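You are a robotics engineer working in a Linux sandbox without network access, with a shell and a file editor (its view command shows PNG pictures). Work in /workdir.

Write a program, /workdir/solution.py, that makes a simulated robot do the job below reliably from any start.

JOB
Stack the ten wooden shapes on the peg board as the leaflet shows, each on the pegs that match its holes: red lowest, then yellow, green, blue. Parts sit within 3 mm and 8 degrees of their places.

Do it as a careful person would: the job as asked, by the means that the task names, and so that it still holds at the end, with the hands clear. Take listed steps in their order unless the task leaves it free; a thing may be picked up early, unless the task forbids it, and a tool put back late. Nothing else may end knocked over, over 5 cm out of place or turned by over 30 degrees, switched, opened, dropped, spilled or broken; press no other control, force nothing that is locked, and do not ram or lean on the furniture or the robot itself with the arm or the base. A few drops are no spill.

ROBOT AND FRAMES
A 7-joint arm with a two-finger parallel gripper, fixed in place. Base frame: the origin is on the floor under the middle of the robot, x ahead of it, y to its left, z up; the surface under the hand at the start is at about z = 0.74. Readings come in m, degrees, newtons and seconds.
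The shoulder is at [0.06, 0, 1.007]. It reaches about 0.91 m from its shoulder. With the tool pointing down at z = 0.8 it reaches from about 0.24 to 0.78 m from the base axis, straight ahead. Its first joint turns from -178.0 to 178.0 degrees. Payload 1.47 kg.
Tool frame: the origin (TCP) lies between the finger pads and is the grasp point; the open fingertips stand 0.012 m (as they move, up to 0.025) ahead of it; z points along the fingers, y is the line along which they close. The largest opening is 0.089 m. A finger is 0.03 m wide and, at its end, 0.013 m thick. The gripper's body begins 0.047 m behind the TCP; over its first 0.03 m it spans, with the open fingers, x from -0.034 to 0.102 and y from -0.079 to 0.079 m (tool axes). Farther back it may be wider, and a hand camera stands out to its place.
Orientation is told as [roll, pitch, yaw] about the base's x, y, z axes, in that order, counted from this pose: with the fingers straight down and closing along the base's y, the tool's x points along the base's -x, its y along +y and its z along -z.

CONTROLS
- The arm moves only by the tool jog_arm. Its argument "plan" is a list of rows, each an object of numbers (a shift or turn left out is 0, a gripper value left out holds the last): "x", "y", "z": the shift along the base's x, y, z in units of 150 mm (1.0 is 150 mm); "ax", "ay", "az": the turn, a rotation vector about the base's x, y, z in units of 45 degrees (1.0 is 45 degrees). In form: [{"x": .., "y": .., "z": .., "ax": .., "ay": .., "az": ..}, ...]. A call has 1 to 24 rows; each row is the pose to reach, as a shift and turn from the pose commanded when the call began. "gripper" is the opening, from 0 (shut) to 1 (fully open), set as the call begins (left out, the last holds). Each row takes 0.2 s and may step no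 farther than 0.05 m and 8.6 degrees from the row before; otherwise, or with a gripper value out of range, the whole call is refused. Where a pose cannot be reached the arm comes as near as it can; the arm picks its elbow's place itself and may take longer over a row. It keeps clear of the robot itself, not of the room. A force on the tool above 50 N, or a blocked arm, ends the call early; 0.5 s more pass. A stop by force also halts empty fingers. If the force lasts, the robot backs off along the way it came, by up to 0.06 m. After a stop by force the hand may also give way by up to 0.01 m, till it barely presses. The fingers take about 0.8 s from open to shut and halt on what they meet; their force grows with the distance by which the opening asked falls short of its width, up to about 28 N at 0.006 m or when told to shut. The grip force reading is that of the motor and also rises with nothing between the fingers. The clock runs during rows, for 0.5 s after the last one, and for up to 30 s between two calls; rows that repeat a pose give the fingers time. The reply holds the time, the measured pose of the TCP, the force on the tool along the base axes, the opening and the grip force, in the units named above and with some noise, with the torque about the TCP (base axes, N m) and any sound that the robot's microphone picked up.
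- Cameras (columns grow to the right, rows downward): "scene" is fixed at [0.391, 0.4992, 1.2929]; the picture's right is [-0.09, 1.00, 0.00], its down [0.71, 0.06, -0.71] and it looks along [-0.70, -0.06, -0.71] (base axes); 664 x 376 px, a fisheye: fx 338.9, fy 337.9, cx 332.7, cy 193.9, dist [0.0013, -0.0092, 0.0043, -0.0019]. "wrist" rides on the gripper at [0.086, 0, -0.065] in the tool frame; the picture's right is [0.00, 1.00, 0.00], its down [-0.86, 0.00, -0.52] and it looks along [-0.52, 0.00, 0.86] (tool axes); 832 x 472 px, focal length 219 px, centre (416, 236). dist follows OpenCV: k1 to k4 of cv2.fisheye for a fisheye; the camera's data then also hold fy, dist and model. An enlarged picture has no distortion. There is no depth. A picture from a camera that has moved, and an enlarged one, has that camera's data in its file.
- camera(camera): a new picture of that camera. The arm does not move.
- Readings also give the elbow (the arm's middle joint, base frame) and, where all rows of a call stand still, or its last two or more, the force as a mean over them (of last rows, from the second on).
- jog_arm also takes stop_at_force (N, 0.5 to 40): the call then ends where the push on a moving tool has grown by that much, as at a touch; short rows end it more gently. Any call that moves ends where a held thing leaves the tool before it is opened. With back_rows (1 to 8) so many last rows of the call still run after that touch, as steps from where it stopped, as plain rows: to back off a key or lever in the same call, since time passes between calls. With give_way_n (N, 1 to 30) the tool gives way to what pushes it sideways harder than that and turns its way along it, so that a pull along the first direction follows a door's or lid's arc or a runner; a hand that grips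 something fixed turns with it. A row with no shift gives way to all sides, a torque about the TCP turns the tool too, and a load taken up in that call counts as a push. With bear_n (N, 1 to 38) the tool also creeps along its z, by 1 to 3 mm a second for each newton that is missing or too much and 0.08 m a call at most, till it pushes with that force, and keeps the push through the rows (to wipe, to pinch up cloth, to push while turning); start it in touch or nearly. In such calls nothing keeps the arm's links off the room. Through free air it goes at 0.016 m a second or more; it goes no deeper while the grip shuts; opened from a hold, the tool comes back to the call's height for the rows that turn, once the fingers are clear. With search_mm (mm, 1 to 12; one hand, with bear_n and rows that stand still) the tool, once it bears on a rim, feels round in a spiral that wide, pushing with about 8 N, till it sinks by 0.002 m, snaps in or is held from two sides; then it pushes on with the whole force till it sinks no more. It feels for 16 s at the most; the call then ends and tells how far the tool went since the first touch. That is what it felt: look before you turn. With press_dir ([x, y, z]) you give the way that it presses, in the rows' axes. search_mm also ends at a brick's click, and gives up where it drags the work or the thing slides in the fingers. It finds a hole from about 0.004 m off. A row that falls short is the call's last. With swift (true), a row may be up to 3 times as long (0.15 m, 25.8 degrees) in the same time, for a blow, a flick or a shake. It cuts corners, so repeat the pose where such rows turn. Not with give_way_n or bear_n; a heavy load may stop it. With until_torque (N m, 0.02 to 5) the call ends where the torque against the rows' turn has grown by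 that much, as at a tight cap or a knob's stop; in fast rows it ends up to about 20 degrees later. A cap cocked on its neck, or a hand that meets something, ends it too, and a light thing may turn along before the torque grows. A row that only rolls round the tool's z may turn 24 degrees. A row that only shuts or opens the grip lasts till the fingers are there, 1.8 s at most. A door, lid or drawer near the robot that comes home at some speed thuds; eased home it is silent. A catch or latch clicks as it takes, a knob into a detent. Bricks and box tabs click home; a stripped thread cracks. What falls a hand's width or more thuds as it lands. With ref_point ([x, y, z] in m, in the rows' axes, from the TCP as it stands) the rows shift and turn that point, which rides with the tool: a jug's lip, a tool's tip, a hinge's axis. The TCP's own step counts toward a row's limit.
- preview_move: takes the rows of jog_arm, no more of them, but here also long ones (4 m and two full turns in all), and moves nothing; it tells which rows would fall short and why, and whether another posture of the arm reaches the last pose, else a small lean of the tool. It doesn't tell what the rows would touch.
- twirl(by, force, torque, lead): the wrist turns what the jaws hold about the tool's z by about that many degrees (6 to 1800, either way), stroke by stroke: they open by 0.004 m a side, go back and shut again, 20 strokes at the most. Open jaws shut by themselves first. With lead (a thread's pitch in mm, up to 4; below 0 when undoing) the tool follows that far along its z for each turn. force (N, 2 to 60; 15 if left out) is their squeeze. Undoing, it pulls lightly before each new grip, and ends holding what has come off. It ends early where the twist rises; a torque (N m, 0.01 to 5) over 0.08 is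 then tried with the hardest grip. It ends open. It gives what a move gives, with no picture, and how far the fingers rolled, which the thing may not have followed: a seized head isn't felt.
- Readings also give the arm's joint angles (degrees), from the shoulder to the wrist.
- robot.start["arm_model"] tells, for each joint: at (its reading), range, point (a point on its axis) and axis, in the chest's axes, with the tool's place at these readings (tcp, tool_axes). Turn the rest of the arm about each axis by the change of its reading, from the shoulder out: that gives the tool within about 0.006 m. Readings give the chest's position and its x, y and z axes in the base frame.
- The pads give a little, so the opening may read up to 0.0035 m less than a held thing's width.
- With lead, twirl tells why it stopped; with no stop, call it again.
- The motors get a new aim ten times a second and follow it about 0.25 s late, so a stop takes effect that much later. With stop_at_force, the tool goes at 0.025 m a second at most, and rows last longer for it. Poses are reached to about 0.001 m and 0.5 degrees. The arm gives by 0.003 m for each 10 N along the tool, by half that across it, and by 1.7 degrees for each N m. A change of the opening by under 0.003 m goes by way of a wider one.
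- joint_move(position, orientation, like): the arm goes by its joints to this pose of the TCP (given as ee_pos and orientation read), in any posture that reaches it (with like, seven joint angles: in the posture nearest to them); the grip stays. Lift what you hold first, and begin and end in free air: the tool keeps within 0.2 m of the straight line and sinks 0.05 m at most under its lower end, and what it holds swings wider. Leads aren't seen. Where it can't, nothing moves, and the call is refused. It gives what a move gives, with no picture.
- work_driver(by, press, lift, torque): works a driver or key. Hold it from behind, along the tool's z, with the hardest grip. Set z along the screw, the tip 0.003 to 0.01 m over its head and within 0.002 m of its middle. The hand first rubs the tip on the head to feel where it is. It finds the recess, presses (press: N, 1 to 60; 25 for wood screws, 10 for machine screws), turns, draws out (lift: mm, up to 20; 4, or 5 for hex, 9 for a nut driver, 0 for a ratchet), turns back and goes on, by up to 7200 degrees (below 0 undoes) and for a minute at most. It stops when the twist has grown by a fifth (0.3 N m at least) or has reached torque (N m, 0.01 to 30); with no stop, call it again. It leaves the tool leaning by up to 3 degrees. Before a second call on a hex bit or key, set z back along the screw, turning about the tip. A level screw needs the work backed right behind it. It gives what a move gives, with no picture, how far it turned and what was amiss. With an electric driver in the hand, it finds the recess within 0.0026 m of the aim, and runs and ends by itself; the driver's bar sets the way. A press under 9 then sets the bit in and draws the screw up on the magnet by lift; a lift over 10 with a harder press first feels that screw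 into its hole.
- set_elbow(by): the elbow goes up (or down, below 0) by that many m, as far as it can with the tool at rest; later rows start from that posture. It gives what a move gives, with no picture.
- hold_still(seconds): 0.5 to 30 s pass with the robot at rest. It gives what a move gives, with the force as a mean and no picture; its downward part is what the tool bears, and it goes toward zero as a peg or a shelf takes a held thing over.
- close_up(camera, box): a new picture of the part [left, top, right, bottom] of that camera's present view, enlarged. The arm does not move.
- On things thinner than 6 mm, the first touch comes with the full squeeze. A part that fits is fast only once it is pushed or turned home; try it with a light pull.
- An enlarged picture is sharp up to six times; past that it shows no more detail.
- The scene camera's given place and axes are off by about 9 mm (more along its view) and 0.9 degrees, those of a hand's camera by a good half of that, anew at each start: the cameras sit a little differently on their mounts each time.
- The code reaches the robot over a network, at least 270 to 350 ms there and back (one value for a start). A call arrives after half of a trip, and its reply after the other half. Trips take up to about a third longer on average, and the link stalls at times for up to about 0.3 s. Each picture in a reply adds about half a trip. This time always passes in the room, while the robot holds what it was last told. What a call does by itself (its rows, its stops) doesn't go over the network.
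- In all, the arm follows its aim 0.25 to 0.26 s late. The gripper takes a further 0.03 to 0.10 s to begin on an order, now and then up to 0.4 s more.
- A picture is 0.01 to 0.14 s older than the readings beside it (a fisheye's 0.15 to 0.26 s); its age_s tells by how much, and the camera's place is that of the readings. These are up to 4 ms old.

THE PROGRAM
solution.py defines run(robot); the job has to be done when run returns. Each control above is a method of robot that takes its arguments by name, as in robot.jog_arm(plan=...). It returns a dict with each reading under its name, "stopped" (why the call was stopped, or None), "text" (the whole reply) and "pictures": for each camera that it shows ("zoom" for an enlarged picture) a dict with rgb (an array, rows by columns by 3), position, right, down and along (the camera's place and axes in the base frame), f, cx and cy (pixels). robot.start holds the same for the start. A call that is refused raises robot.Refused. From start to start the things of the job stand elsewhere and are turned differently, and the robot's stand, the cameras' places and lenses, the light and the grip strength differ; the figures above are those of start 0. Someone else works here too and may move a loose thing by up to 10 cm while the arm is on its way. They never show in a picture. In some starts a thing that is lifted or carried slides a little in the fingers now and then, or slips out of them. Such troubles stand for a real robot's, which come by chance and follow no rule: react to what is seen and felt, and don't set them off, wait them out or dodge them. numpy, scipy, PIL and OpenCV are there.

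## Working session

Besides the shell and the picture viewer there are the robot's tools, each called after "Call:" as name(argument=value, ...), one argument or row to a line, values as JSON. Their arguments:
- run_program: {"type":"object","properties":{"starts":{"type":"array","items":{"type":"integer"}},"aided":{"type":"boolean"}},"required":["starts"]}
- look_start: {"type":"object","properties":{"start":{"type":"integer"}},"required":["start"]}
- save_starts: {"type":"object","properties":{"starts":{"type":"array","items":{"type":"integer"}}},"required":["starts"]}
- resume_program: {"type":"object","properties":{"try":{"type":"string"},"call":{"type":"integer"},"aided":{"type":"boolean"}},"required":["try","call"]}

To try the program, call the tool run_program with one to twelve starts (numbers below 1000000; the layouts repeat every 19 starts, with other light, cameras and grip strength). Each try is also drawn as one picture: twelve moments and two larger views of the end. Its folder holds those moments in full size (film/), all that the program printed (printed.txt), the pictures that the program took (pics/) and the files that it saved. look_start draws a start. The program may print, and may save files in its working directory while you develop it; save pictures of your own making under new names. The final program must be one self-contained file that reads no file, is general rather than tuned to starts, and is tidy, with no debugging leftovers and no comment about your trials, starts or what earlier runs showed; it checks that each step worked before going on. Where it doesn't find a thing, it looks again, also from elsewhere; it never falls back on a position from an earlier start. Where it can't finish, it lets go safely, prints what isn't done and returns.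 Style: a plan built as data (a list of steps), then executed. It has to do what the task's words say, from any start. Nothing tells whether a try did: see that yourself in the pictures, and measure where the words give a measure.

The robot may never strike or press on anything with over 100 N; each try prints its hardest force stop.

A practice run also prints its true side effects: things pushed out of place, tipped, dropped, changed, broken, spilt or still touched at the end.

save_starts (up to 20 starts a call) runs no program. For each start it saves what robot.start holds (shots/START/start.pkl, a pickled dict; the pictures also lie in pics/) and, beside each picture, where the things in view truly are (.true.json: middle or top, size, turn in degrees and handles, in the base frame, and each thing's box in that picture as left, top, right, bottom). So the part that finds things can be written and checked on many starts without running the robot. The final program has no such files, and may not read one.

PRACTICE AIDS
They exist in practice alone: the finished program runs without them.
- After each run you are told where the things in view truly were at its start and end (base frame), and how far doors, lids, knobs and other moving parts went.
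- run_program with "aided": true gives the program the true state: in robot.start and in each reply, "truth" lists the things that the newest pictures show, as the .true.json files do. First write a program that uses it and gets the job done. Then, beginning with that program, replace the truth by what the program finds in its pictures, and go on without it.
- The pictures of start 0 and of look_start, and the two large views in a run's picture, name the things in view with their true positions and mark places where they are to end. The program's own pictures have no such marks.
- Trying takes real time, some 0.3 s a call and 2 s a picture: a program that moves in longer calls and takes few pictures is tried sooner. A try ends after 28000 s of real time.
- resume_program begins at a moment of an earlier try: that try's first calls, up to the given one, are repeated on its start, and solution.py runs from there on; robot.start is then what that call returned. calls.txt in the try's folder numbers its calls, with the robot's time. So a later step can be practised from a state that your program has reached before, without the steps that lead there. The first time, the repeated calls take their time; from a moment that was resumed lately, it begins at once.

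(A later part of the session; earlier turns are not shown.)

```bash
cd /workdir && ls && cat build.sh && wc -l src/*.py && cat src/a_geometry.py
```

```text
__pycache__
build.sh
dev
pics
runs
shots
solution.py
src
start0
#!/bin/bash
cd /workdir; cat src/a_geometry.py src/b_vision.py src/c_scene.py src/d_job.py > dev/full.py
if [ "$1" = final ]; then grep -v '#dev$' dev/full.py > solution.py; else cp dev/full.py solution.py; fi
python3 -m py_compile solution.py && wc -l solution.py
  269 src/a_geometry.py
  352 src/b_vision.py
  260 src/c_scene.py
  327 src/d_job.py
 1208 total
"""Stack ten wooden shapes on a peg board: red lowest, then yellow, green and blue.

Things are found by fitting their outlines to pictures of the wrist camera, whose
mounting is first calibrated on the shapes' holes. Each shape is measured again in the
fingers, lowered onto its pegs under a force guard, and looked at once it is released.
Lengths are in metres and angles in radians.
"""
from dataclasses import dataclass, replace

import cv2
import numpy as np
from scipy.optimize import least_squares
from scipy.spatial.transform import Rotation
import pickle, time  #dev
LOG = open('log.txt', 'w'); DUMP = open('dump.pkl', 'wb')  #dev
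def log(*a): print(*[np.round(x, 4).tolist() if isinstance(x, (np.ndarray, float, np.floating)) else x for x in a], file=LOG, flush=True)  #dev
def dump(*a): pickle.dump(a, DUMP); DUMP.flush()  #dev

DEG = np.pi / 180
UP = np.array([0.0, 0.0, 1.0])


class Setback(Exception):
    """Something did not go as planned."""


# ---------------------------------------------------------------- geometry

def wrap(angle, period=2 * np.pi):
    return (angle + period / 2) % period - period / 2


def turn(vector):
    return Rotation.from_rotvec(vector).as_matrix()


def yawed(angle):
    return turn(angle * UP)


def lift(points, z):
    """Points of a plane, given a height."""
    return np.c_[points, np.broadcast_to(z, len(points))]


def ring(radius, count):
    angles = np.pi / 2 + np.arange(count) * 2 * np.pi / count
    return radius * np.c_[np.cos(angles), np.sin(angles)]


def rectangle(width, height):
    return np.array([[-1, -1], [1, -1], [1, 1], [-1, 1]]) * [width / 2, height / 2]


def grid(xs, ys):
    return np.stack(np.meshgrid(xs, ys), -1).reshape(-1, 2)


def hull(points):
    """Convex hull of points seen from above, in millimetres."""
    return cv2.convexHull(np.float32(np.asarray(points)[:, :2] * 1000))


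def outside(polygon, point):
    """How far a point lies outside a hull."""
    return -cv2.pointPolygonTest(polygon, (1000 * float(point[0]), 1000 * float(point[1])), True) / 1000


class Frame:
    """A position and an orientation."""

    def __init__(self, pos=(0, 0, 0), rot=np.eye(3)):
        self.pos, self.rot = np.array(pos, float), np.array(rot, float)

    def world(self, points):
        return points @ self.rot.T + self.pos

    def local(self, points):
        return (points - self.pos) @ self.rot

    def __matmul__(self, other):
        return Frame(self.world(other.pos), self.rot @ other.rot)

    def inverse(self):
        return Frame(-self.pos @ self.rot, self.rot.T)

    def raised(self, height):
        return Frame(self.pos + height * UP, self.rot)

    def at_height(self, z):
        return self.raised(z - self.pos[2])

    def distance(self, other):
        return np.linalg.norm(self.pos - other.pos)

    def angle(self, other):
        return Rotation.from_matrix(self.rot @ other.rot.T).magnitude()

    @property
    def yaw(self):
        return np.arctan2(self.rot[1, 0], self.rot[0, 0])

    @property
    def tilt(self):
        return np.arccos(min(1.0, abs(self.rot[2, 2])))
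    def __repr__(self): return f"<{np.round(self.pos * 1e3, 1).tolist()} {np.round(Rotation.from_matrix(self.rot).as_euler('xyz', degrees=True), 1).tolist()}>"  #dev


@dataclass
class Box:
    """A solid that may hide things from the camera."""
    frame: Frame
    low: tuple
    high: tuple

    def hides(self, eye, points):
        start = self.frame.local(eye)
        way = self.frame.local(points) - start + 1e-12
        a, b = (self.low - start) / way, (self.high - start) / way
        return np.maximum(np.minimum(a, b).max(1), 0) < np.minimum(np.maximum(a, b).min(1), 1)


def rounded(core, radius, step):
    """Points and normals along a convex polygon that is grown by a radius."""
    points, angles = [], []
    for a, b, c in zip(core, np.roll(core, -1, 0), np.roll(core, -2, 0)):
        side = np.arctan2(*(b - a)[::-1]) - np.pi / 2
        bend = (np.arctan2(*(c - b)[::-1]) - np.pi / 2 - side) % (2 * np.pi)
        straight, curved = round(np.linalg.norm(b - a) / step), max(3, round(radius * bend / step))
        points += [a + (b - a) * (i + 0.5) / straight for i in range(straight)] + [b] * curved
        angles += [side] * straight + [side + bend * (i + 0.5) / curved for i in range(curved)]
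    normals = np.c_[np.cos(angles), np.sin(angles)]
    return np.array(points) + radius * normals, normals


# ---------------------------------------------------------------- the toy

THICK = 0.016
HOLE_RADIUS = 0.0053
PEG_RADIUS = 0.0044
PEG_CHAMFER = 0.003
TALLEST_PEG = 0.096
LEAFLET_WIDTH, LEAFLET_LENGTH, LEAFLET_DEPTH, LEAFLET_LEAN = 0.42, 0.297, 0.193, 27 * DEG


@dataclass(eq=False)
class Shape:
    """An upright prism; its frame lies in the middle of its underside."""
    name: str
    outline: np.ndarray
    normals: np.ndarray
    holes: np.ndarray
    symmetry: float = 2 * np.pi     # smallest turn that leaves it looking the same
    flats: float = 2 * np.pi        # turn from one good way to grip it to the next
    station: float = 0.0            # place of its pegs along the board
    peg_top: float = 0.0            # above the table
    thick: float = THICK
    bevel: float = 0.001


CIRCLE = Shape('circle', ring(0.026, 48), ring(1, 48), np.zeros((1, 2)),
               15 * DEG, 15 * DEG, -0.126, 0.048)
OBLONG = Shape('oblong', *rounded(rectangle(0.022, 0.046), 0.005, 0.0035), ring(0.013, 2),
               180 * DEG, 90 * DEG, -0.046, 0.064)
TRIANGLE = Shape('triangle', *rounded(ring(0.0244, 3), 0.008, 0.0035), ring(0.015, 3),
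                 120 * DEG, 60 * DEG, 0.038, 0.080)
SQUARE = Shape('square', *rounded(rectangle(0.042, 0.042), 0.005, 0.0035), rectangle(0.026, 0.026),
               90 * DEG, 90 * DEG, 0.126, TALLEST_PEG)
BOARD = Shape('board', *rounded(rectangle(0.316, 0.072), 0.012, 0.005), np.zeros((0, 2)),
              thick=0.022, bevel=0.002)
SHAPES = (CIRCLE, OBLONG, TRIANGLE, SQUARE)
LAYERS = {'red': SHAPES, 'yellow': SHAPES[1:], 'green': SHAPES[2:], 'blue': SHAPES[3:]}
PIECES = [(colour, shape) for colour, shapes in LAYERS.items() for shape in shapes]
PEGS = [(hole + [shape.station, 0], shape.peg_top) for shape in SHAPES for hole in shape.holes]


@dataclass
class Body:
    """A piece or the board where it is thought to be, and how well that fits the pictures."""
    colour: str
    shape: Shape
    frame: Frame
    score: float = 0.0
    def __repr__(self): return f"{self.colour} {self.shape.name} {self.frame} s={self.score:.2f} {np.round(getattr(self, 'parts', []), 2).tolist()}"  #dev

    @property
    def key(self):
        return self.colour, self.shape

    @property
    def middle(self):
        return self.frame.world(self.shape.thick / 2 * UP)

    def rims(self):
        """Points along the lower and the upper edge."""
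        outline = self.shape.outline
        return self.frame.world(np.r_[lift(outline, 0), lift(outline, self.shape.thick)])

    def box(self):
        outline = self.shape.outline
        return Box(self.frame, (*outline.min(0), 0), (*outline.max(0), self.shape.thick))


# ---------------------------------------------------------------- the robot's build

SHOULDER = np.array([0.06, 0.0, 1.007])
FINGERS_DOWN = np.diag([1.0, -1.0, -1.0])
FULL_OPENING = 0.089
MOST_TWIST = 158 * DEG


def bearing(point):
    return np.arctan2(point[1] - SHOULDER[1], point[0] - SHOULDER[0])


def radius(point):
    return np.hypot(point[0] - SHOULDER[0], point[1] - SHOULDER[1])


def hand_pose(pos, heading, lean=0.0):
    """The tool's frame with the camera towards `heading` and the fingers leaning that way."""
    return Frame(pos, yawed(heading) @ turn([0, -lean, 0]) @ FINGERS_DOWN)


def to_polar(tool):
    """Radius, bearing, height, twist of the wrist and lean (three numbers) of a tool frame."""
    heading = np.arctan2(tool.rot[0, 1], -tool.rot[1, 1])
    lean = Rotation.from_matrix(yawed(-heading) @ tool.rot @ FINGERS_DOWN).as_rotvec()
    return np.r_[radius(tool.pos), bearing(tool.pos), tool.pos[2], wrap(heading - bearing(tool.pos)), lean]


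def from_polar(polar):
    out, towards, z, twist = polar[:4]
    pos = (SHOULDER[0] + out * np.cos(towards), SHOULDER[1] + out * np.sin(towards), z)
    return Frame(pos, yawed(towards + twist) @ turn(polar[4:]) @ FINGERS_DOWN)


def twist(tool):
    return to_polar(tool)[3]


def reachable(tool):
    x, y, z = tool.local(SHOULDER)
    stretch = np.hypot(np.hypot(x, y) - 0.076, z + 0.247)
    return stretch < 0.636 and radius(tool.pos) > 0.19 and abs(twist(tool)) < MOST_TWIST


def fingertip(opening):
    """How far the fingertips stand ahead of the tool's origin."""
    return np.sqrt(0.055 ** 2 - (opening / 2 - 0.009) ** 2) - 0.030


def hand_parts(narrow, wide):
    """Boxes round one half of the hand (finger, knuckle, body, camera) between two openings."""
    tip = fingertip(narrow)
    return np.array([[(-0.0155, narrow / 2, -0.030), (0.0155, wide / 2 + 0.0135, tip)],
                     [(-0.018, narrow / 2, -0.050), (0.018, wide / 2 + 0.035, fingertip(wide) - 0.034)],
                     [(-0.036, -0.079, -0.160), (0.036, 0.079, -0.047)],
                     [(0.0, -0.079, -0.077), (0.102, 0.079, -0.047)],
                     [(0.0, -0.079, -0.120), (0.130, 0.079, -0.077)]])


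def hand_boxes(tool, opening):
    """The parts of the hand that its own camera sees."""
    mirrored = tool @ Frame(rot=np.diag([1.0, -1.0, 1.0]))
    return [Box(side, low - 0.001, high + 0.001)
            for side in (tool, mirrored) for low, high in hand_parts(opening, opening)[:3]]
```

```bash
cd /workdir && cat src/b_vision.py
```

```text
# ---------------------------------------------------------------- seeing

# Range of hue and of saturation, and the mix of red, green and blue that sets a colour off.
COLOURS = {'red': ((-25, 20), (0.3, 1.0), (0.80, -0.35, -0.45)),
           'yellow': ((38, 65), (0.5, 1.0), (0.48, 0.33, -0.81)),
           'green': ((90, 165), (0.25, 1.0), (-0.60, 0.78, -0.18)),
           'blue': ((205, 250), (0.3, 1.0), (-0.60, -0.18, 0.78)),
           'wood': ((20, 50), (0.25, 0.65), (0.60, 0.18, -0.78))}
RIM, HOLE, PEG = range(3)
GOOD_FIT = 0.7
MAP_STEP, MAP_SIZE = 0.004, 351


class View:
    """A picture of the wrist camera, white-balanced by `gain`."""

    def __init__(self, picture, mount=Frame(), gain=1.0, hand=()):
        u, _, vt = np.linalg.svd(np.array([picture['right'], picture['down'], picture['along']]).T)
        self.nominal = Frame(picture['position'], u @ vt)
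        self.camera = self.nominal @ mount
        self.hand = list(hand)
        self.focal = picture['f']
        self.centre = np.array([picture['cx'], picture['cy']]) - 0.5
        self.size = np.array(picture['rgb'].shape[1::-1])
        self.linear = cv2.GaussianBlur(np.float32(picture['rgb'] * gain / 255) ** 2.2, (0, 0), 0.6)
        self.rgb = self.linear ** np.float32(1 / 2.2)
        self.log = np.log(255 * self.rgb + 30)
        self.hsv = cv2.cvtColor(self.rgb, cv2.COLOR_RGB2HSV)

    def project(self, points):
        local = self.camera.local(points)
        return self.focal * local[:, :2] / np.maximum(local[:, 2:], 1e-3) + self.centre

    def on_plane(self, pixels, z):
        rays = lift((pixels - self.centre) / self.focal, 1.0) @ self.camera.rot.T
        return self.camera.pos + rays * ((z - self.camera.pos[2]) / np.minimum(rays[:, 2:], -1e-3))

    def sees(self, points, solids=(), border=0):
        pixels = self.project(points)
        seen = ((pixels >= border) & (pixels <= self.size - 1 - border)).all(1)
        for box in [*self.hand, *solids]:
            seen &= ~box.hides(self.camera.pos, points)
        return seen

    def mask(self, colour):
        (first, last), (palest, deepest), _ = COLOURS[colour]
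        hue, saturation, value = cv2.split(self.hsv)
        return np.uint8(((hue - first) % 360 < last - first) & (saturation * value > 0.05)
                        & (saturation > palest) & (saturation <= deepest))


def sample(image, pixels):
    return cv2.remap(image, np.float32(pixels), None, cv2.INTER_LINEAR, borderMode=cv2.BORDER_REPLICATE)


def white_balance(picture, table):
    """Gains that make the table grey."""
    view = View(picture)
    pixels = grid(np.arange(0, view.size[0], 4), np.arange(0, view.size[1], 4))
    out = radius(view.on_plane(pixels, table).T)
    _, saturation, value = view.hsv[pixels[:, 1], pixels[:, 0]].T
    rgb = view.rgb[pixels[:, 1], pixels[:, 0]][(out > 0.35) & (out < 0.75) & (saturation < 0.35) & (value > 0.2)]
    if len(rgb) < 100:
        return np.ones(3)
    blueness = rgb[:, 2] / rgb[:, 0]
    grey = np.median(rgb[blueness >= np.percentile(blueness, 60)], 0)
    return grey.mean() / grey


def arc(centre, size, z, normals, sort):
    """Edge points round a level circle: places, ways outwards, ways along, and their sort."""
    return (lift(centre + size * normals, z), lift(normals, 0), lift(normals[:, ::-1] * [-1, 1], 0),
            np.full(len(normals), sort))


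def peg_edges(eye):
    """The sides, tips and feet of the pegs as they show from `eye`, in the board's frame."""
    parts = []
    for foot, top in PEGS:
        away = np.linalg.norm(eye[:2] - foot)
        near = (eye[:2] - foot) / away
        side = near[::-1] * [-1, 1]
        fan = np.linspace(-1.1, 1.1, 5)[:, None]
        fan = near * np.cos(fan) + side * np.sin(fan)
        if away < 0.8 * (eye[2] - top):
            parts.append(arc(foot, PEG_RADIUS, top - PEG_CHAMFER, -fan, PEG))
        if away > 0.2 * (eye[2] - top):
            parts.append(arc(foot, PEG_RADIUS, BOARD.thick, fan, PEG))
            heights = np.arange(top - PEG_CHAMFER - 0.002, BOARD.thick + 0.003, -0.005)
            for normal in (side, -side):
                normals = np.tile(normal + near * PEG_RADIUS / away, (len(heights), 1))
                places, outwards, _, sorts = arc(foot, PEG_RADIUS, heights, normals, PEG)
                parts.append((places, outwards, np.tile(UP, (len(heights), 1)), sorts))
    return parts


def model_edges(shape, eye):
    """The edges of a shape that show from `eye`, in the shape's frame."""
    facing = ((eye[:2] - shape.outline) * shape.normals).sum(1)
    z = np.where(facing > 0, shape.bevel, shape.thick - shape.bevel)
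    slope = np.arctan2(-facing, eye[2] - z)
    outwards = lift(shape.normals * np.cos(slope)[:, None], np.sin(slope))
    places, _, along, sorts = arc(shape.outline, -shape.bevel, z, shape.normals, RIM)
    parts = [(places + shape.bevel * outwards, outwards, along, sorts)]
    parts += [arc(hole, -HOLE_RADIUS, shape.thick - 0.0005, ring(1, 16), HOLE) for hole in shape.holes]
    if shape is BOARD:
        parts += peg_edges(eye)
    return [np.concatenate(column) for column in zip(*parts)]


class Match:
    """For each edge point of a body, the picture's edge that lies within `reach` of it."""

    def __init__(self, view, body, reach, solids, sorts):
        frame = body.frame
        columns = model_edges(body.shape, frame.local(view.camera.pos))
        local, outwards, along, sort = (column[np.isin(columns[3], sorts)] for column in columns)
        points = frame.world(local)
        pixels = view.project(points)
        along = view.project(points + 1e-4 * along @ frame.rot.T) - pixels
        along /= np.linalg.norm(along, axis=1, keepdims=True) + 1e-12
        across = along[:, ::-1] * [1, -1]
        outwards = view.project(points + 1e-4 * outwards @ frame.rot.T) - pixels
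        across *= np.sign((outwards * across).sum(1, keepdims=True))
        scale = np.maximum(view.camera.local(points)[:, 2], 1e-3) / view.focal

        def step(image, offsets, half):
            """The change of colour from outside to inside at these offsets."""
            middle = pixels[:, None] + across[:, None] * offsets[..., None]
            return sum(sign * sample(image, middle - (sign * half * across + k * along)[:, None])
                       for k in (-1, 0, 1) for sign in (1, -1)) / 3

        span = np.clip(reach / scale, 2.5, 50)[:, None]
        spread = np.linspace(-1, 1, 29)
        change = step(view.log, span * spread, np.maximum(0.8, span / 14))
        tint = np.where((sort == RIM)[:, None], COLOURS[body.colour][2], 1 / 3)
        strength = np.einsum('nsc,nc->ns', change, tint)
        strength[sort == PEG] = 0.6 * np.linalg.norm(change[sort == PEG], axis=2)
        inner = strength[:, 1:-1]
        peaks = np.pad(inner * ((inner >= strength[:, 2:]) & (inner > strength[:, :-2])), ((0, 0), (1, 1)))
        rows, best = np.arange(len(local)), (peaks * np.exp(-0.7 * spread ** 2)).argmax(1)
        offsets = span * spread[best, None] + np.minimum(2.0, 8e-4 / scale)[:, None] * np.linspace(-1, 1, 15)
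        change = step(view.linear, offsets, 0.8)
        weight = np.einsum('nsc,nc->ns', change, change[:, 7])
        weight = np.maximum(weight - 0.7 * weight.max(1, keepdims=True), 0) + 1e-12
        offset = (weight * offsets).sum(1) / weight.sum(1)

        self.view, self.sort = view, sort
        self.seen = view.sees(points, solids, span)
        found = self.seen & (peaks[rows, best] > np.where(sort == PEG, 0.025, 0.04))
        self.agrees = found & (abs(offset) < np.maximum(7e-4 / scale, 1.2))
        self.local, self.across, self.scale = local[found], across[found], scale[found]
        self.pixels = (pixels + across * offset[:, None])[found]

    def errors(self, frame):
        """Distances of the model's edges from the picture's, and how they change with the pose."""
        view, points = self.view, frame.world(self.local)
        seen = view.camera.local(points)
        ray = seen[:, :2] / seen[:, 2:]
        errors = ((ray * view.focal + view.centre - self.pixels) * self.across).sum(1) * seen[:, 2] / view.focal
        slope = lift(self.across, -(self.across * ray).sum(1)) @ view.camera.rot.T
        return errors, np.c_[slope, np.cross(points - frame.pos, slope)]


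def refine(views, body, reaches, freedom, solids=(), sorts=(RIM, HOLE, PEG)):
    """Fit a body to the edges in some views; `freedom` bounds its shifts and turns.

    The score is the share of the edges in sight that agree, for the sort that agrees least.
    """
    moved, prior = np.zeros(6), np.diag((3e-4 / np.array(freedom)) ** 2)
    for reach in reaches:
        matches = [Match(view, body, reach, solids, sorts) for view in views]
        for _ in range(3):
            normal, pull = prior.copy(), prior @ moved
            for match in matches:
                errors, slopes = match.errors(body.frame)
                weight = 1 / (1 + (errors / np.maximum(0.3 * reach, 0.5 * match.scale)) ** 2) ** 2
                normal += (slopes.T * weight) @ slopes
                pull += slopes.T @ (weight * errors)
            change = -np.linalg.solve(normal, pull)
            moved += change
            body = replace(body, frame=Frame(body.frame.pos + change[:3], turn(change[3:]) @ body.frame.rot))
    matches = [Match(view, body, reaches[-1], solids, sorts) for view in views]
    sort, seen, agrees = (np.concatenate([getattr(match, name) for match in matches])
                          for name in ('sort', 'seen', 'agrees'))
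    least_seen = 0.15 if body.shape is BOARD else 0.6
    shares = [agrees[sort == s].sum() / max(seen[sort == s].sum(), least_seen * (sort == s).sum() / len(views))
              for s in np.unique(sort)]
    body = replace(body, score=min(shares)); body.parts = shares; return body  #dev
    return replace(body, score=min(shares))


def best_fit(bodies):
    return max(bodies, key=lambda body: body.score, default=None)


def patches(view, colour, z):
    """Hulls, on the plane at `z`, of the patches of a colour that are about a piece's size."""
    mask = cv2.morphologyEx(view.mask(colour), cv2.MORPH_OPEN, np.ones((3, 3), np.uint8))
    for contour in cv2.findContours(mask, cv2.RETR_EXTERNAL, cv2.CHAIN_APPROX_NONE)[0]:
        patch = hull(view.on_plane(contour[:, 0], z))
        moments = cv2.moments(patch)
        if len(contour) >= 20 and 500 < moments['m00'] < 7000:
            middle = np.array([moments['m10'], moments['m01']]) / moments['m00'] / 1000
            if radius(middle) < 1.0:
                yield patch, middle


def likeness(view, body, patch, z):
    """How well a body's silhouette covers a patch: shared area over joint area."""
    shadow = hull(view.on_plane(view.project(body.rims()), z))
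    shared = cv2.intersectConvexConvex(patch, shadow)[0]
    return shared / (cv2.contourArea(patch) + cv2.contourArea(shadow) - shared)


def find_pieces(view, table, wanted, solids=()):
    """Those of the wanted pieces that this view shows lying flat."""
    z = table + THICK / 2
    for colour in LAYERS:
        for patch, middle in patches(view, colour, z) if any(key[0] == colour for key in wanted) else ():
            fits = []
            for shape in LAYERS[colour]:
                guesses = [Body(colour, shape, Frame((*middle, table), yawed(angle)))
                           for angle in np.arange(0, shape.symmetry, 10 * DEG)]
                guess = max(guesses, key=lambda body: likeness(view, body, patch, z))
                if likeness(view, guess, patch, z) > 0.6:
                    fits.append(refine([view], guess, (0.006, 0.004, 0.002, 0.0015),
                                       (0.02, 0.02, 0.01, 1e-6, 1e-6, 1), solids))
            piece = best_fit(fits)
            if piece and piece.score > GOOD_FIT and piece.key in wanted:
                top = view.on_plane(view.project(piece.frame.world(THICK * UP)[None]), table + THICK)[0]
                yield replace(piece, frame=Frame(top - THICK * UP, piece.frame.rot))


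def sweep(maps, around, z, angles, response):
    """For each angle, the strongest response on maps turned by it, and the frame of that place."""
    middle = MAP_SIZE // 2
    for angle in angles:
        warp = cv2.getRotationMatrix2D((middle, middle), angle / DEG, 1)
        values = response(*(cv2.warpAffine(np.float32(m), warp, (MAP_SIZE, MAP_SIZE)) for m in maps))
        _, strongest, _, place = cv2.minMaxLoc(values)
        turned = Frame((*around[:2], z), yawed(angle))
        yield strongest, turned @ Frame((*((np.array(place) - middle) * MAP_STEP), 0))


def band(image, length, width, shift=0.0):
    """Means of a map over rectangles whose middles lie `shift` further along its columns."""
    size = tuple(2 * round(side / MAP_STEP / 2) + 1 for side in (length, width))
    return np.roll(cv2.blur(image, size, borderType=cv2.BORDER_CONSTANT), -round(shift / MAP_STEP), 0)


def merged_map(views, images, around, z):
    """Images of some views laid onto the plane at `z` and averaged, and where that map holds."""
    steps = (np.arange(MAP_SIZE) - MAP_SIZE // 2) * MAP_STEP
    points = lift(grid(steps, steps) + around[:2], z)
    total = count = np.zeros((MAP_SIZE, MAP_SIZE))
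    for view, image in zip(views, images):
        seen = view.sees(points).reshape(count.shape)
        total = total + seen * sample(np.float32(image), view.project(points).reshape(*count.shape, 2))
        count = count + seen
    return total / np.maximum(count, 1), count > 0


def find_board(views, table, around, solids=()):
    """The board's best fit to these views, tried both ways round."""
    def response(wood):
        inner = band(wood, 0.335, 0.092)
        return inner - (band(wood, 0.375, 0.132) * 0.375 * 0.132 - inner * 0.335 * 0.092) / 0.0187

    masks = [np.maximum.reduce([view.mask(colour) for colour in COLOURS]) for view in views]
    wood, _ = merged_map(views, masks, around, table + BOARD.thick)
    places = sorted(sweep([wood], around, table, np.arange(0, 180, 3) * DEG, response), key=lambda p: -p[0])
    guesses = []
    for _, frame in places:
        if len(guesses) < 3 and all(frame.distance(other) > 0.05 for other in guesses):
            guesses.append(frame)
    freedom = (0.03, 0.03, 1e-6, 1e-6, 1e-6, 0.2)
    rough = best_fit(refine(views, Body('wood', BOARD, frame), (0.015, 0.008, 0.004, 0.002), freedom, solids, [RIM])
                     for frame in guesses)
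    return best_fit(refine(views, replace(rough, frame=rough.frame @ Frame(rot=yawed(angle))),
                           (0.002, 0.0015), freedom, solids) for angle in (0, np.pi))


def find_leaflet(views, table, around):
    """The frame of the leaflet's foot (y points behind it): a bright step of the leaflet's width."""
    def response(bright, seen):
        step = np.clip(band(bright, 0, 0, 0.004) - band(bright, 0, 0.008, -0.012), -0.25, 0.25)
        step *= band(seen, 0, 0.04) > 0.99
        step[:MAP_SIZE // 2] = 0
        return 2 * band(step, LEAFLET_WIDTH, 0) - 1.2 * band(step, LEAFLET_WIDTH + 0.084, 0)

    maps = merged_map(views, [view.log.min(2) for view in views], around, table)
    angles = bearing(around) - np.pi / 2 + np.arange(-55, 56) * DEG
    strength, foot = max(sweep(maps, around, table, angles, response), key=lambda place: place[0])
    log('leaflet', strength, foot)  #dev
    return foot if strength > 0.08 else None


def hole_pixels(view, piece):
    """Where the middles of a piece's holes lie in a view (None for one that doesn't show dark)."""
    offsets = grid(*[np.linspace(-0.008, 0.008, 33)] * 2)
    out = np.linalg.norm(offsets, axis=1)
    for hole in piece.shape.holes:
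        for _ in range(3):
            pixels = view.project(piece.frame.world(lift(hole + offsets, THICK)))
            light = sample(view.linear, pixels[None])[0].sum(1)
            face, pit = np.median(light[(out > 0.0068) & (out < 0.008)]), np.percentile(light[out < 0.004], 70)
            weight = np.clip(2 * (face - light) / (face - pit + 1e-6) - 0.5, 0, 1) * (out < 0.0072)
            hole = hole + weight @ offsets / (weight.sum() + 1e-9)
        yield view.project(piece.frame.world(lift(hole[None], THICK)))[0] if pit < 0.6 * face else None


def calibrate(sightings, table):
    """The camera's mounting and the table's height under which all views agree on the holes.

    Also gives the usual remaining disagreement.
    """
    first, rows = {}, []
    for view, piece in sightings:
        reference = first.setdefault(piece.key, piece).frame
        if reference.distance(piece.frame) < 0.04:
            apart = piece.frame.yaw - reference.yaw
            alike = Frame(rot=yawed(wrap(apart, piece.shape.symmetry) - apart))
            pixels = hole_pixels(view, replace(piece, frame=piece.frame @ alike))
            rows += [(4 * PIECES.index(piece.key) + i, view, pixel)
                     for i, pixel in enumerate(pixels) if pixel is not None]
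    same = np.equal.outer(*[[hole for hole, _, _ in rows]] * 2)
    repeated = same.sum(1) > 1
    if repeated.sum() < 24:
        raise Setback('too few holes were seen to calibrate the camera')
    rays = np.array([[*((pixel - view.centre) / view.focal), 1] for _, view, pixel in rows])
    eyes = np.array([view.nominal.pos for _, view, _ in rows])
    axes = np.array([view.nominal.rot for _, view, _ in rows])

    def errors(x, trust):
        start = eyes + axes @ x[:3]
        way = np.einsum('nij,nj->ni', axes, rays @ turn(x[3:6]).T)
        depth = (table + x[6] + THICK - 0.0007 - start[:, 2:]) / way[:, 2:]
        places, weight = (start + way * depth)[:, :2], 0.25 / depth
        share = same * (trust * weight[:, 0] ** 2)
        return 1000 * weight * (places - share @ places / share.sum(1, keepdims=True))

    x, trust = np.zeros(7), np.ones(len(rows))
    for _ in range(3):
        x = least_squares(lambda x: np.r_[errors(x, trust).ravel(), x * [20, 20, 20, 20, 20, 20, 200]],
                          x, loss='soft_l1', f_scale=0.4, x_scale=1e-3).x
        left = np.linalg.norm(errors(x, trust), axis=1)
        trust = 1 / (1 + left ** 2)
    log('calib', len(rows), x[:3] * 1e3, x[3:6] / DEG, x[6] * 1e3, np.median(left[repeated]))  #dev
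    return Frame(x[:3], turn(x[3:6])), table + x[6], np.median(left[repeated]) / 1000
```

```bash
cd /workdir && cat src/c_scene.py
```

```text
# ---------------------------------------------------------------- planning

CRUISE = 0.145          # the tool's height over the table between places
LEAST_GAP = 0.0015      # between the hand and anything else
RELEASE = 0.012         # how much the fingers open to let go


def path(waypoints, step=0.04):
    """Tool frames through waypoints in polar form, close enough together to be rows of a move."""
    frames = []
    for a, b in zip(waypoints, waypoints[1:]):
        length = np.linalg.norm((b - a)[:3] * [1, max(a[0], b[0]), 1])
        angle = np.hypot(b[1] - a[1] + b[3] - a[3], np.linalg.norm(b[4:] - a[4:]))
        rows = int(max(length / step, angle / (7.5 * DEG))) + 1
        frames += [from_polar(a + (b - a) * (i + 1) / rows) for i in range(rows)]
    return frames


def clearance(tool, parts, points):
    """The least distance between the hand and some points; below zero where they lie in it."""
    local = tool.local(points)
    local = local[(abs(local) < 0.17).all(1)]
    local[:, 1] = abs(local[:, 1])
    beyond = np.maximum(parts[:, None, 0] - local, local - parts[:, None, 1])
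    distance = np.linalg.norm(np.maximum(beyond, 0), axis=2) + np.minimum(beyond.max(2), 0)
    return distance.min(initial=0.05)


@dataclass
class Grasp:
    tool: Frame
    width: float
    opening: float
    direct: bool        # the piece can go onto its pegs as it is then held


class Scene:
    """What is known of the things on the table, and where the hand can go among them."""

    def __init__(self):
        self.table = 0.74
        self.board = None
        self.leaflet = None
        self.loose = {}
        self.stacked = []
        self.ground = []        # places where things have stood: the table is free between them

    def note(self, piece):
        self.loose[piece.key] = piece
        if all(np.linalg.norm(piece.frame.pos - place) > 0.03 for place in self.ground):
            self.ground.append(piece.frame.pos)

    def seat(self, key):
        """A piece as it lies once it is stacked."""
        colour, shape = key
        height = BOARD.thick + list(LAYERS).index(colour) * THICK
        return Body(colour, shape, self.board.frame @ Frame((shape.station, 0, height)))

    def pieces(self, but=None):
        return [piece for piece in [*self.loose.values(), *map(self.seat, self.stacked)] if piece.key != but]

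    def leaflet_boxes(self):
        if self.leaflet is None:
            return []
        sheet = self.leaflet @ Frame(rot=turn([np.pi / 2 - LEAFLET_LEAN, 0, 0]))
        return [Box(sheet, (-LEAFLET_WIDTH / 2, 0, -0.002), (LEAFLET_WIDTH / 2, LEAFLET_LENGTH, 0))]

    def peg_boxes(self):
        return [Box(self.board.frame, (*(foot - PEG_RADIUS), 0), (*(foot + PEG_RADIUS), top)) for foot, top in PEGS]

    def leaflet_points(self, margin=0.02):
        """Points on the leaflet and its prop, grown by a margin."""
        if self.leaflet is None:
            return np.zeros((0, 3))
        half = LEAFLET_WIDTH / 2 + margin
        x, up = grid(np.linspace(-half, half, 47), np.linspace(0, 1, 30)).T
        back, z = LEAFLET_LENGTH * np.sin(LEAFLET_LEAN), (LEAFLET_LENGTH * np.cos(LEAFLET_LEAN)) * up
        return self.leaflet.world(np.r_[np.c_[x, back * up - margin, z],
                                        np.c_[x, LEAFLET_DEPTH + (back - LEAFLET_DEPTH) * up + margin, z]])

    def obstacles(self, but=None):
        """Points on everything that the hand has to keep off."""
        face = lift(grid(np.linspace(-0.16, 0.16, 33), np.linspace(-0.04, 0.04, 9)), BOARD.thick)
        pegs = [lift(foot + ring(PEG_RADIUS, 6), z) for foot, top in PEGS
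                for z in np.arange(top + 0.001, BOARD.thick, -0.01)]
        return np.concatenate([self.board.rims(), self.board.frame.world(np.concatenate([face, *pegs])),
                               self.leaflet_points(), *(piece.rims() for piece in self.pieces(but))])

    def fence(self):
        """The area that is known to hold nothing but the job's things."""
        return hull([SHOULDER, *self.ground, *(self.board.rims()[::8] if self.board else ())])

    def overhang(self, tool, fence):
        """How far the hand sticks out of the fence, towards walls and other people's things."""
        corners = [(-0.036, 0.079, -0.06), (-0.036, -0.079, -0.06), (0.13, 0.04, -0.09), (0.13, -0.04, -0.09)]
        return max(outside(fence, corner) for corner in tool.world(np.array(corners)))

    def lookout(self, side, fallback):
        """Radius and bearing of a safe place over the right (-1), middle (0) or left (1) of the things."""
        places = sorted(self.ground, key=bearing) or [fallback]
        middle = np.mean(places, 0)
        place = middle + 0.7 * abs(side) * (places[-1 if side > 0 else 0] - middle)
        return np.clip(radius(place), 0.3, 0.45), bearing(place)

    def route(self, start, goal):
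        """The best of a direct way, a way nearer to the robot, and one that turns over the middle."""
        middle = np.array(self.lookout(0, from_polar(start).pos))
        ways = [[start, goal],
                [start, *(np.r_[min(end[0], 0.5), end[1:]] for end in (start, goal)), goal],
                [start, *(np.r_[middle, end[2:]] for end in (start, goal)), goal]]
        points, fence, parts = self.leaflet_points(), self.fence(), hand_parts(0.03, FULL_OPENING)

        def cost(frames):
            gap = min(clearance(tool, parts, points) for tool in frames)
            overhang = max(self.overhang(tool, fence) for tool in frames)
            return 300 * max(0, 0.005 - gap) + 30 * max(0, overhang - 0.07) + 0.01 * len(frames)

        return min(map(path, ways), key=cost)

    def best_setting(self, held, coming_from, points):
        """The best tool frame for seating a piece that is held so: cost, frame and release height."""
        seat, fence, options = self.seat(held.key).frame, self.fence(), []
        width = np.ptp(held.rims()[:, 1])
        parts = hand_parts(width, width + RELEASE)
        for angle in np.arange(0, 2 * np.pi - 0.01, held.shape.symmetry):
            tool = seat @ Frame(rot=yawed(angle)) @ held.frame.inverse()
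            if reachable(tool) and reachable(tool.at_height(self.table + CRUISE)):
                for short in (0.0007, 0.003, 0.005, 0.007, 0.010, 0.014, 0.018):
                    if clearance(tool.raised(short), parts, points) > LEAST_GAP:
                        across = abs(tool.rot[:, 1] @ self.board.frame.rot[:, 0])
                        cost = (150 * short + 0.4 * across + 30 * max(0, self.overhang(tool, fence) - 0.06)
                                + 0.1 * twist(tool) ** 2 + 0.15 * abs(twist(tool) - twist(coming_from)))
                        options.append((cost, tool, short))
                        break
        return min(options, key=lambda option: option[0], default=None)

    def grasps(self, piece):
        """Ways to grip a piece from above; the hand leans only as far as it must to reach."""
        shape = piece.shape
        for heading in np.arange(24) * 15 * DEG:
            closing = np.array([np.sin(heading), -np.cos(heading)])
            extent = shape.outline @ closing
            aligned = abs(wrap(heading, shape.flats)) < DEG
            width = np.ptp(extent) if aligned else np.ptp(shape.outline, axis=0).min()
            for lean in np.array([0, 12, 20, 27, 33, 39, 45]) * DEG:
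                tool = hand_pose((*closing * (extent.max() + extent.min()) / 2, 0), heading, lean)
                corner = tool.rot @ [-0.015 * min(1, lean / (20 * DEG)), 0, fingertip(width)]
                tool = piece.frame @ Frame(tool.pos - corner + (0.003 + 0.001 * (lean > 0)) * UP, tool.rot)
                if reachable(tool) and reachable(tool.at_height(self.table + CRUISE)):
                    for spare in (0.018, 0.010):
                        yield Grasp(tool, width, min(np.ptp(extent) + spare, FULL_OPENING), aligned and not lean), \
                            0.3 * (spare < 0.018) + (not aligned) + lean
                    break

    def best_grasp(self, piece, coming_from):
        points, fence, options = self.obstacles(but=piece.key), self.fence(), []
        for grasp, cost in self.grasps(piece):
            tool = grasp.tool
            gap = clearance(tool, hand_parts(grasp.width, grasp.opening), points)
            if gap < LEAST_GAP:
                continue
            held = replace(piece, frame=tool.inverse() @ piece.frame)
            setting = self.best_setting(held, tool, points) if grasp.direct else None
            cost += (150 * max(0, 0.008 - gap) + 40 * max(0, self.overhang(tool, fence) - 0.06)
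                     + 0.1 * twist(tool) ** 2 + 0.15 * abs(twist(tool) - twist(coming_from))
                     + (setting[0] if setting else 4))
            options.append((cost, replace(grasp, direct=setting is not None)))
            options[-1][1].info = np.array([cost, gap, self.overhang(tool, fence), twist(tool) / DEG])  #dev
        if not options:
            raise Setback('there is no way to grip it')
        return min(options, key=lambda option: option[0])[1]

    def free_spot(self, held, tool):
        """A tool frame that sets the held piece down flat where it is easy to grip again."""
        points, fence, options = self.obstacles(but=held.key), self.fence(), []
        parts, piece = hand_parts(0.03, FULL_OPENING), tool @ held.frame
        level = Frame(rot=yawed(piece.yaw)) @ held.frame.inverse()
        for out, towards in grid(np.arange(0.32, 0.63, 0.02), np.arange(-60, 140, 3) * DEG):
            place = Frame((*(SHOULDER + yawed(towards) @ [out, 0, 0])[:2], self.table), yawed(towards - bearing(piece.pos)))
            goal = place @ level
            if outside(fence, place.pos) > 0 or outside(hull(self.ground + list(self.board.rims())), place.pos) > -0.01:
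                continue
            room = np.linalg.norm(points[:, :2] - place.pos[:2], axis=1).min()
            gap = clearance(goal, parts, points)
            if room > 0.042 and gap > LEAST_GAP and reachable(goal):
                options.append((100 * max(0, 0.075 - room) + 100 * max(0, 0.01 - gap) + goal.distance(tool)
                                + 30 * max(0, self.overhang(goal, fence) - 0.06), goal))
        if not options:
            raise Setback('there is no free place to set it down')
        return min(options, key=lambda option: option[0])[1]


# ---------------------------------------------------------------- moving

class Arm:
    """Moves the tool, keeping track of the pose that it was last told to reach."""

    def __init__(self, robot):
        self.robot = robot
        self.read(robot.start)
        self.aim = self.tool

    def read(self, reply):
        rot = Rotation.from_euler('xyz', reply['orientation'], degrees=True).as_matrix()
        self.tool = Frame(reply['ee_pos'], rot @ np.diag([-1.0, 1.0, -1.0]))
        self.opening = reply['grip_width']
        self.force = np.array(reply['contact_force'])
        self.elbow = np.array(reply['elbow'])
        self.wrist = reply['joint angles'][-1] * DEG
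        self.stopped = reply.get('stopped')
        self.reply = reply  #dev

    def polar(self):
        """The aim in polar form, with its twist on the side that the wrist is wound to."""
        polar = to_polar(self.aim)
        polar[3] = wrap(polar[3] + self.wrist) - self.wrist
        return polar

    def follow(self, frames, **options):
        """Go through these frames; tells whether the tool got to the last."""
        for first in range(0, len(frames), 20):
            part = frames[first:first + 20]
            rows = [np.r_[(frame.pos - self.aim.pos) / 0.15,
                          Rotation.from_matrix(frame.rot @ self.aim.rot.T).as_rotvec() / (45 * DEG)] for frame in part]
            plan = [dict(zip(('x', 'y', 'z', 'ax', 'ay', 'az'), row.tolist())) for row in rows]
            self.read(self.robot.jog_arm(plan=plan, **options))
            r = self.reply; log('   jog', r['t'], len(part), options, self.tool, 'err', np.round((self.tool.pos - part[-1].pos) * 1e3, 1), round(self.tool.angle(part[-1]) / DEG, 1), 'F', r['contact_force'], 'w', r['grip_width'], 'J', [round(j) for j in r['joint angles']], 'E', np.round(self.elbow, 2), (r['stopped'] or '')[:150], [l for l in r['text'].split('\n') if 'sound' in l or 'heard' in l or 'reach' in l] or '')  #dev
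            if self.stopped or self.tool.distance(part[-1]) > 0.006 or self.tool.angle(part[-1]) > 3 * DEG:
                self.aim = self.tool
                return False
            self.aim = part[-1]
        return True

    def glide(self, goal, step=0.04, **options):
        return self.follow(path([self.polar(), to_polar(goal)], step), **options)

    def creep(self, goal, step=0.005, force=6):
        """Go slowly, stopping at a touch."""
        return self.glide(goal, step, stop_at_force=force)

    def settle(self, goal):
        """Take out the small error with which a pose is reached."""
        for _ in range(3):
            if self.tool.distance(goal) < 0.0007 and self.tool.angle(goal) < 0.5 * DEG:
                break
            self.aim = self.tool
            self.follow([goal])

    def grip(self, opening):
        self.follow([self.aim], gripper=float(np.clip(opening / FULL_OPENING, 0, 1)))

    def tuck_elbow(self):
        """Bring the elbow back up if it has wandered sideways, where a wall may be."""
        if abs((yawed(-bearing(self.tool.pos)) @ (self.elbow - SHOULDER))[1]) > 0.14:
            log('   elbow', self.elbow)  #dev
            self.read(self.robot.set_elbow(by=0.15))
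            self.aim = self.tool
            log('   elbow now', self.elbow, self.tool)  #dev
```

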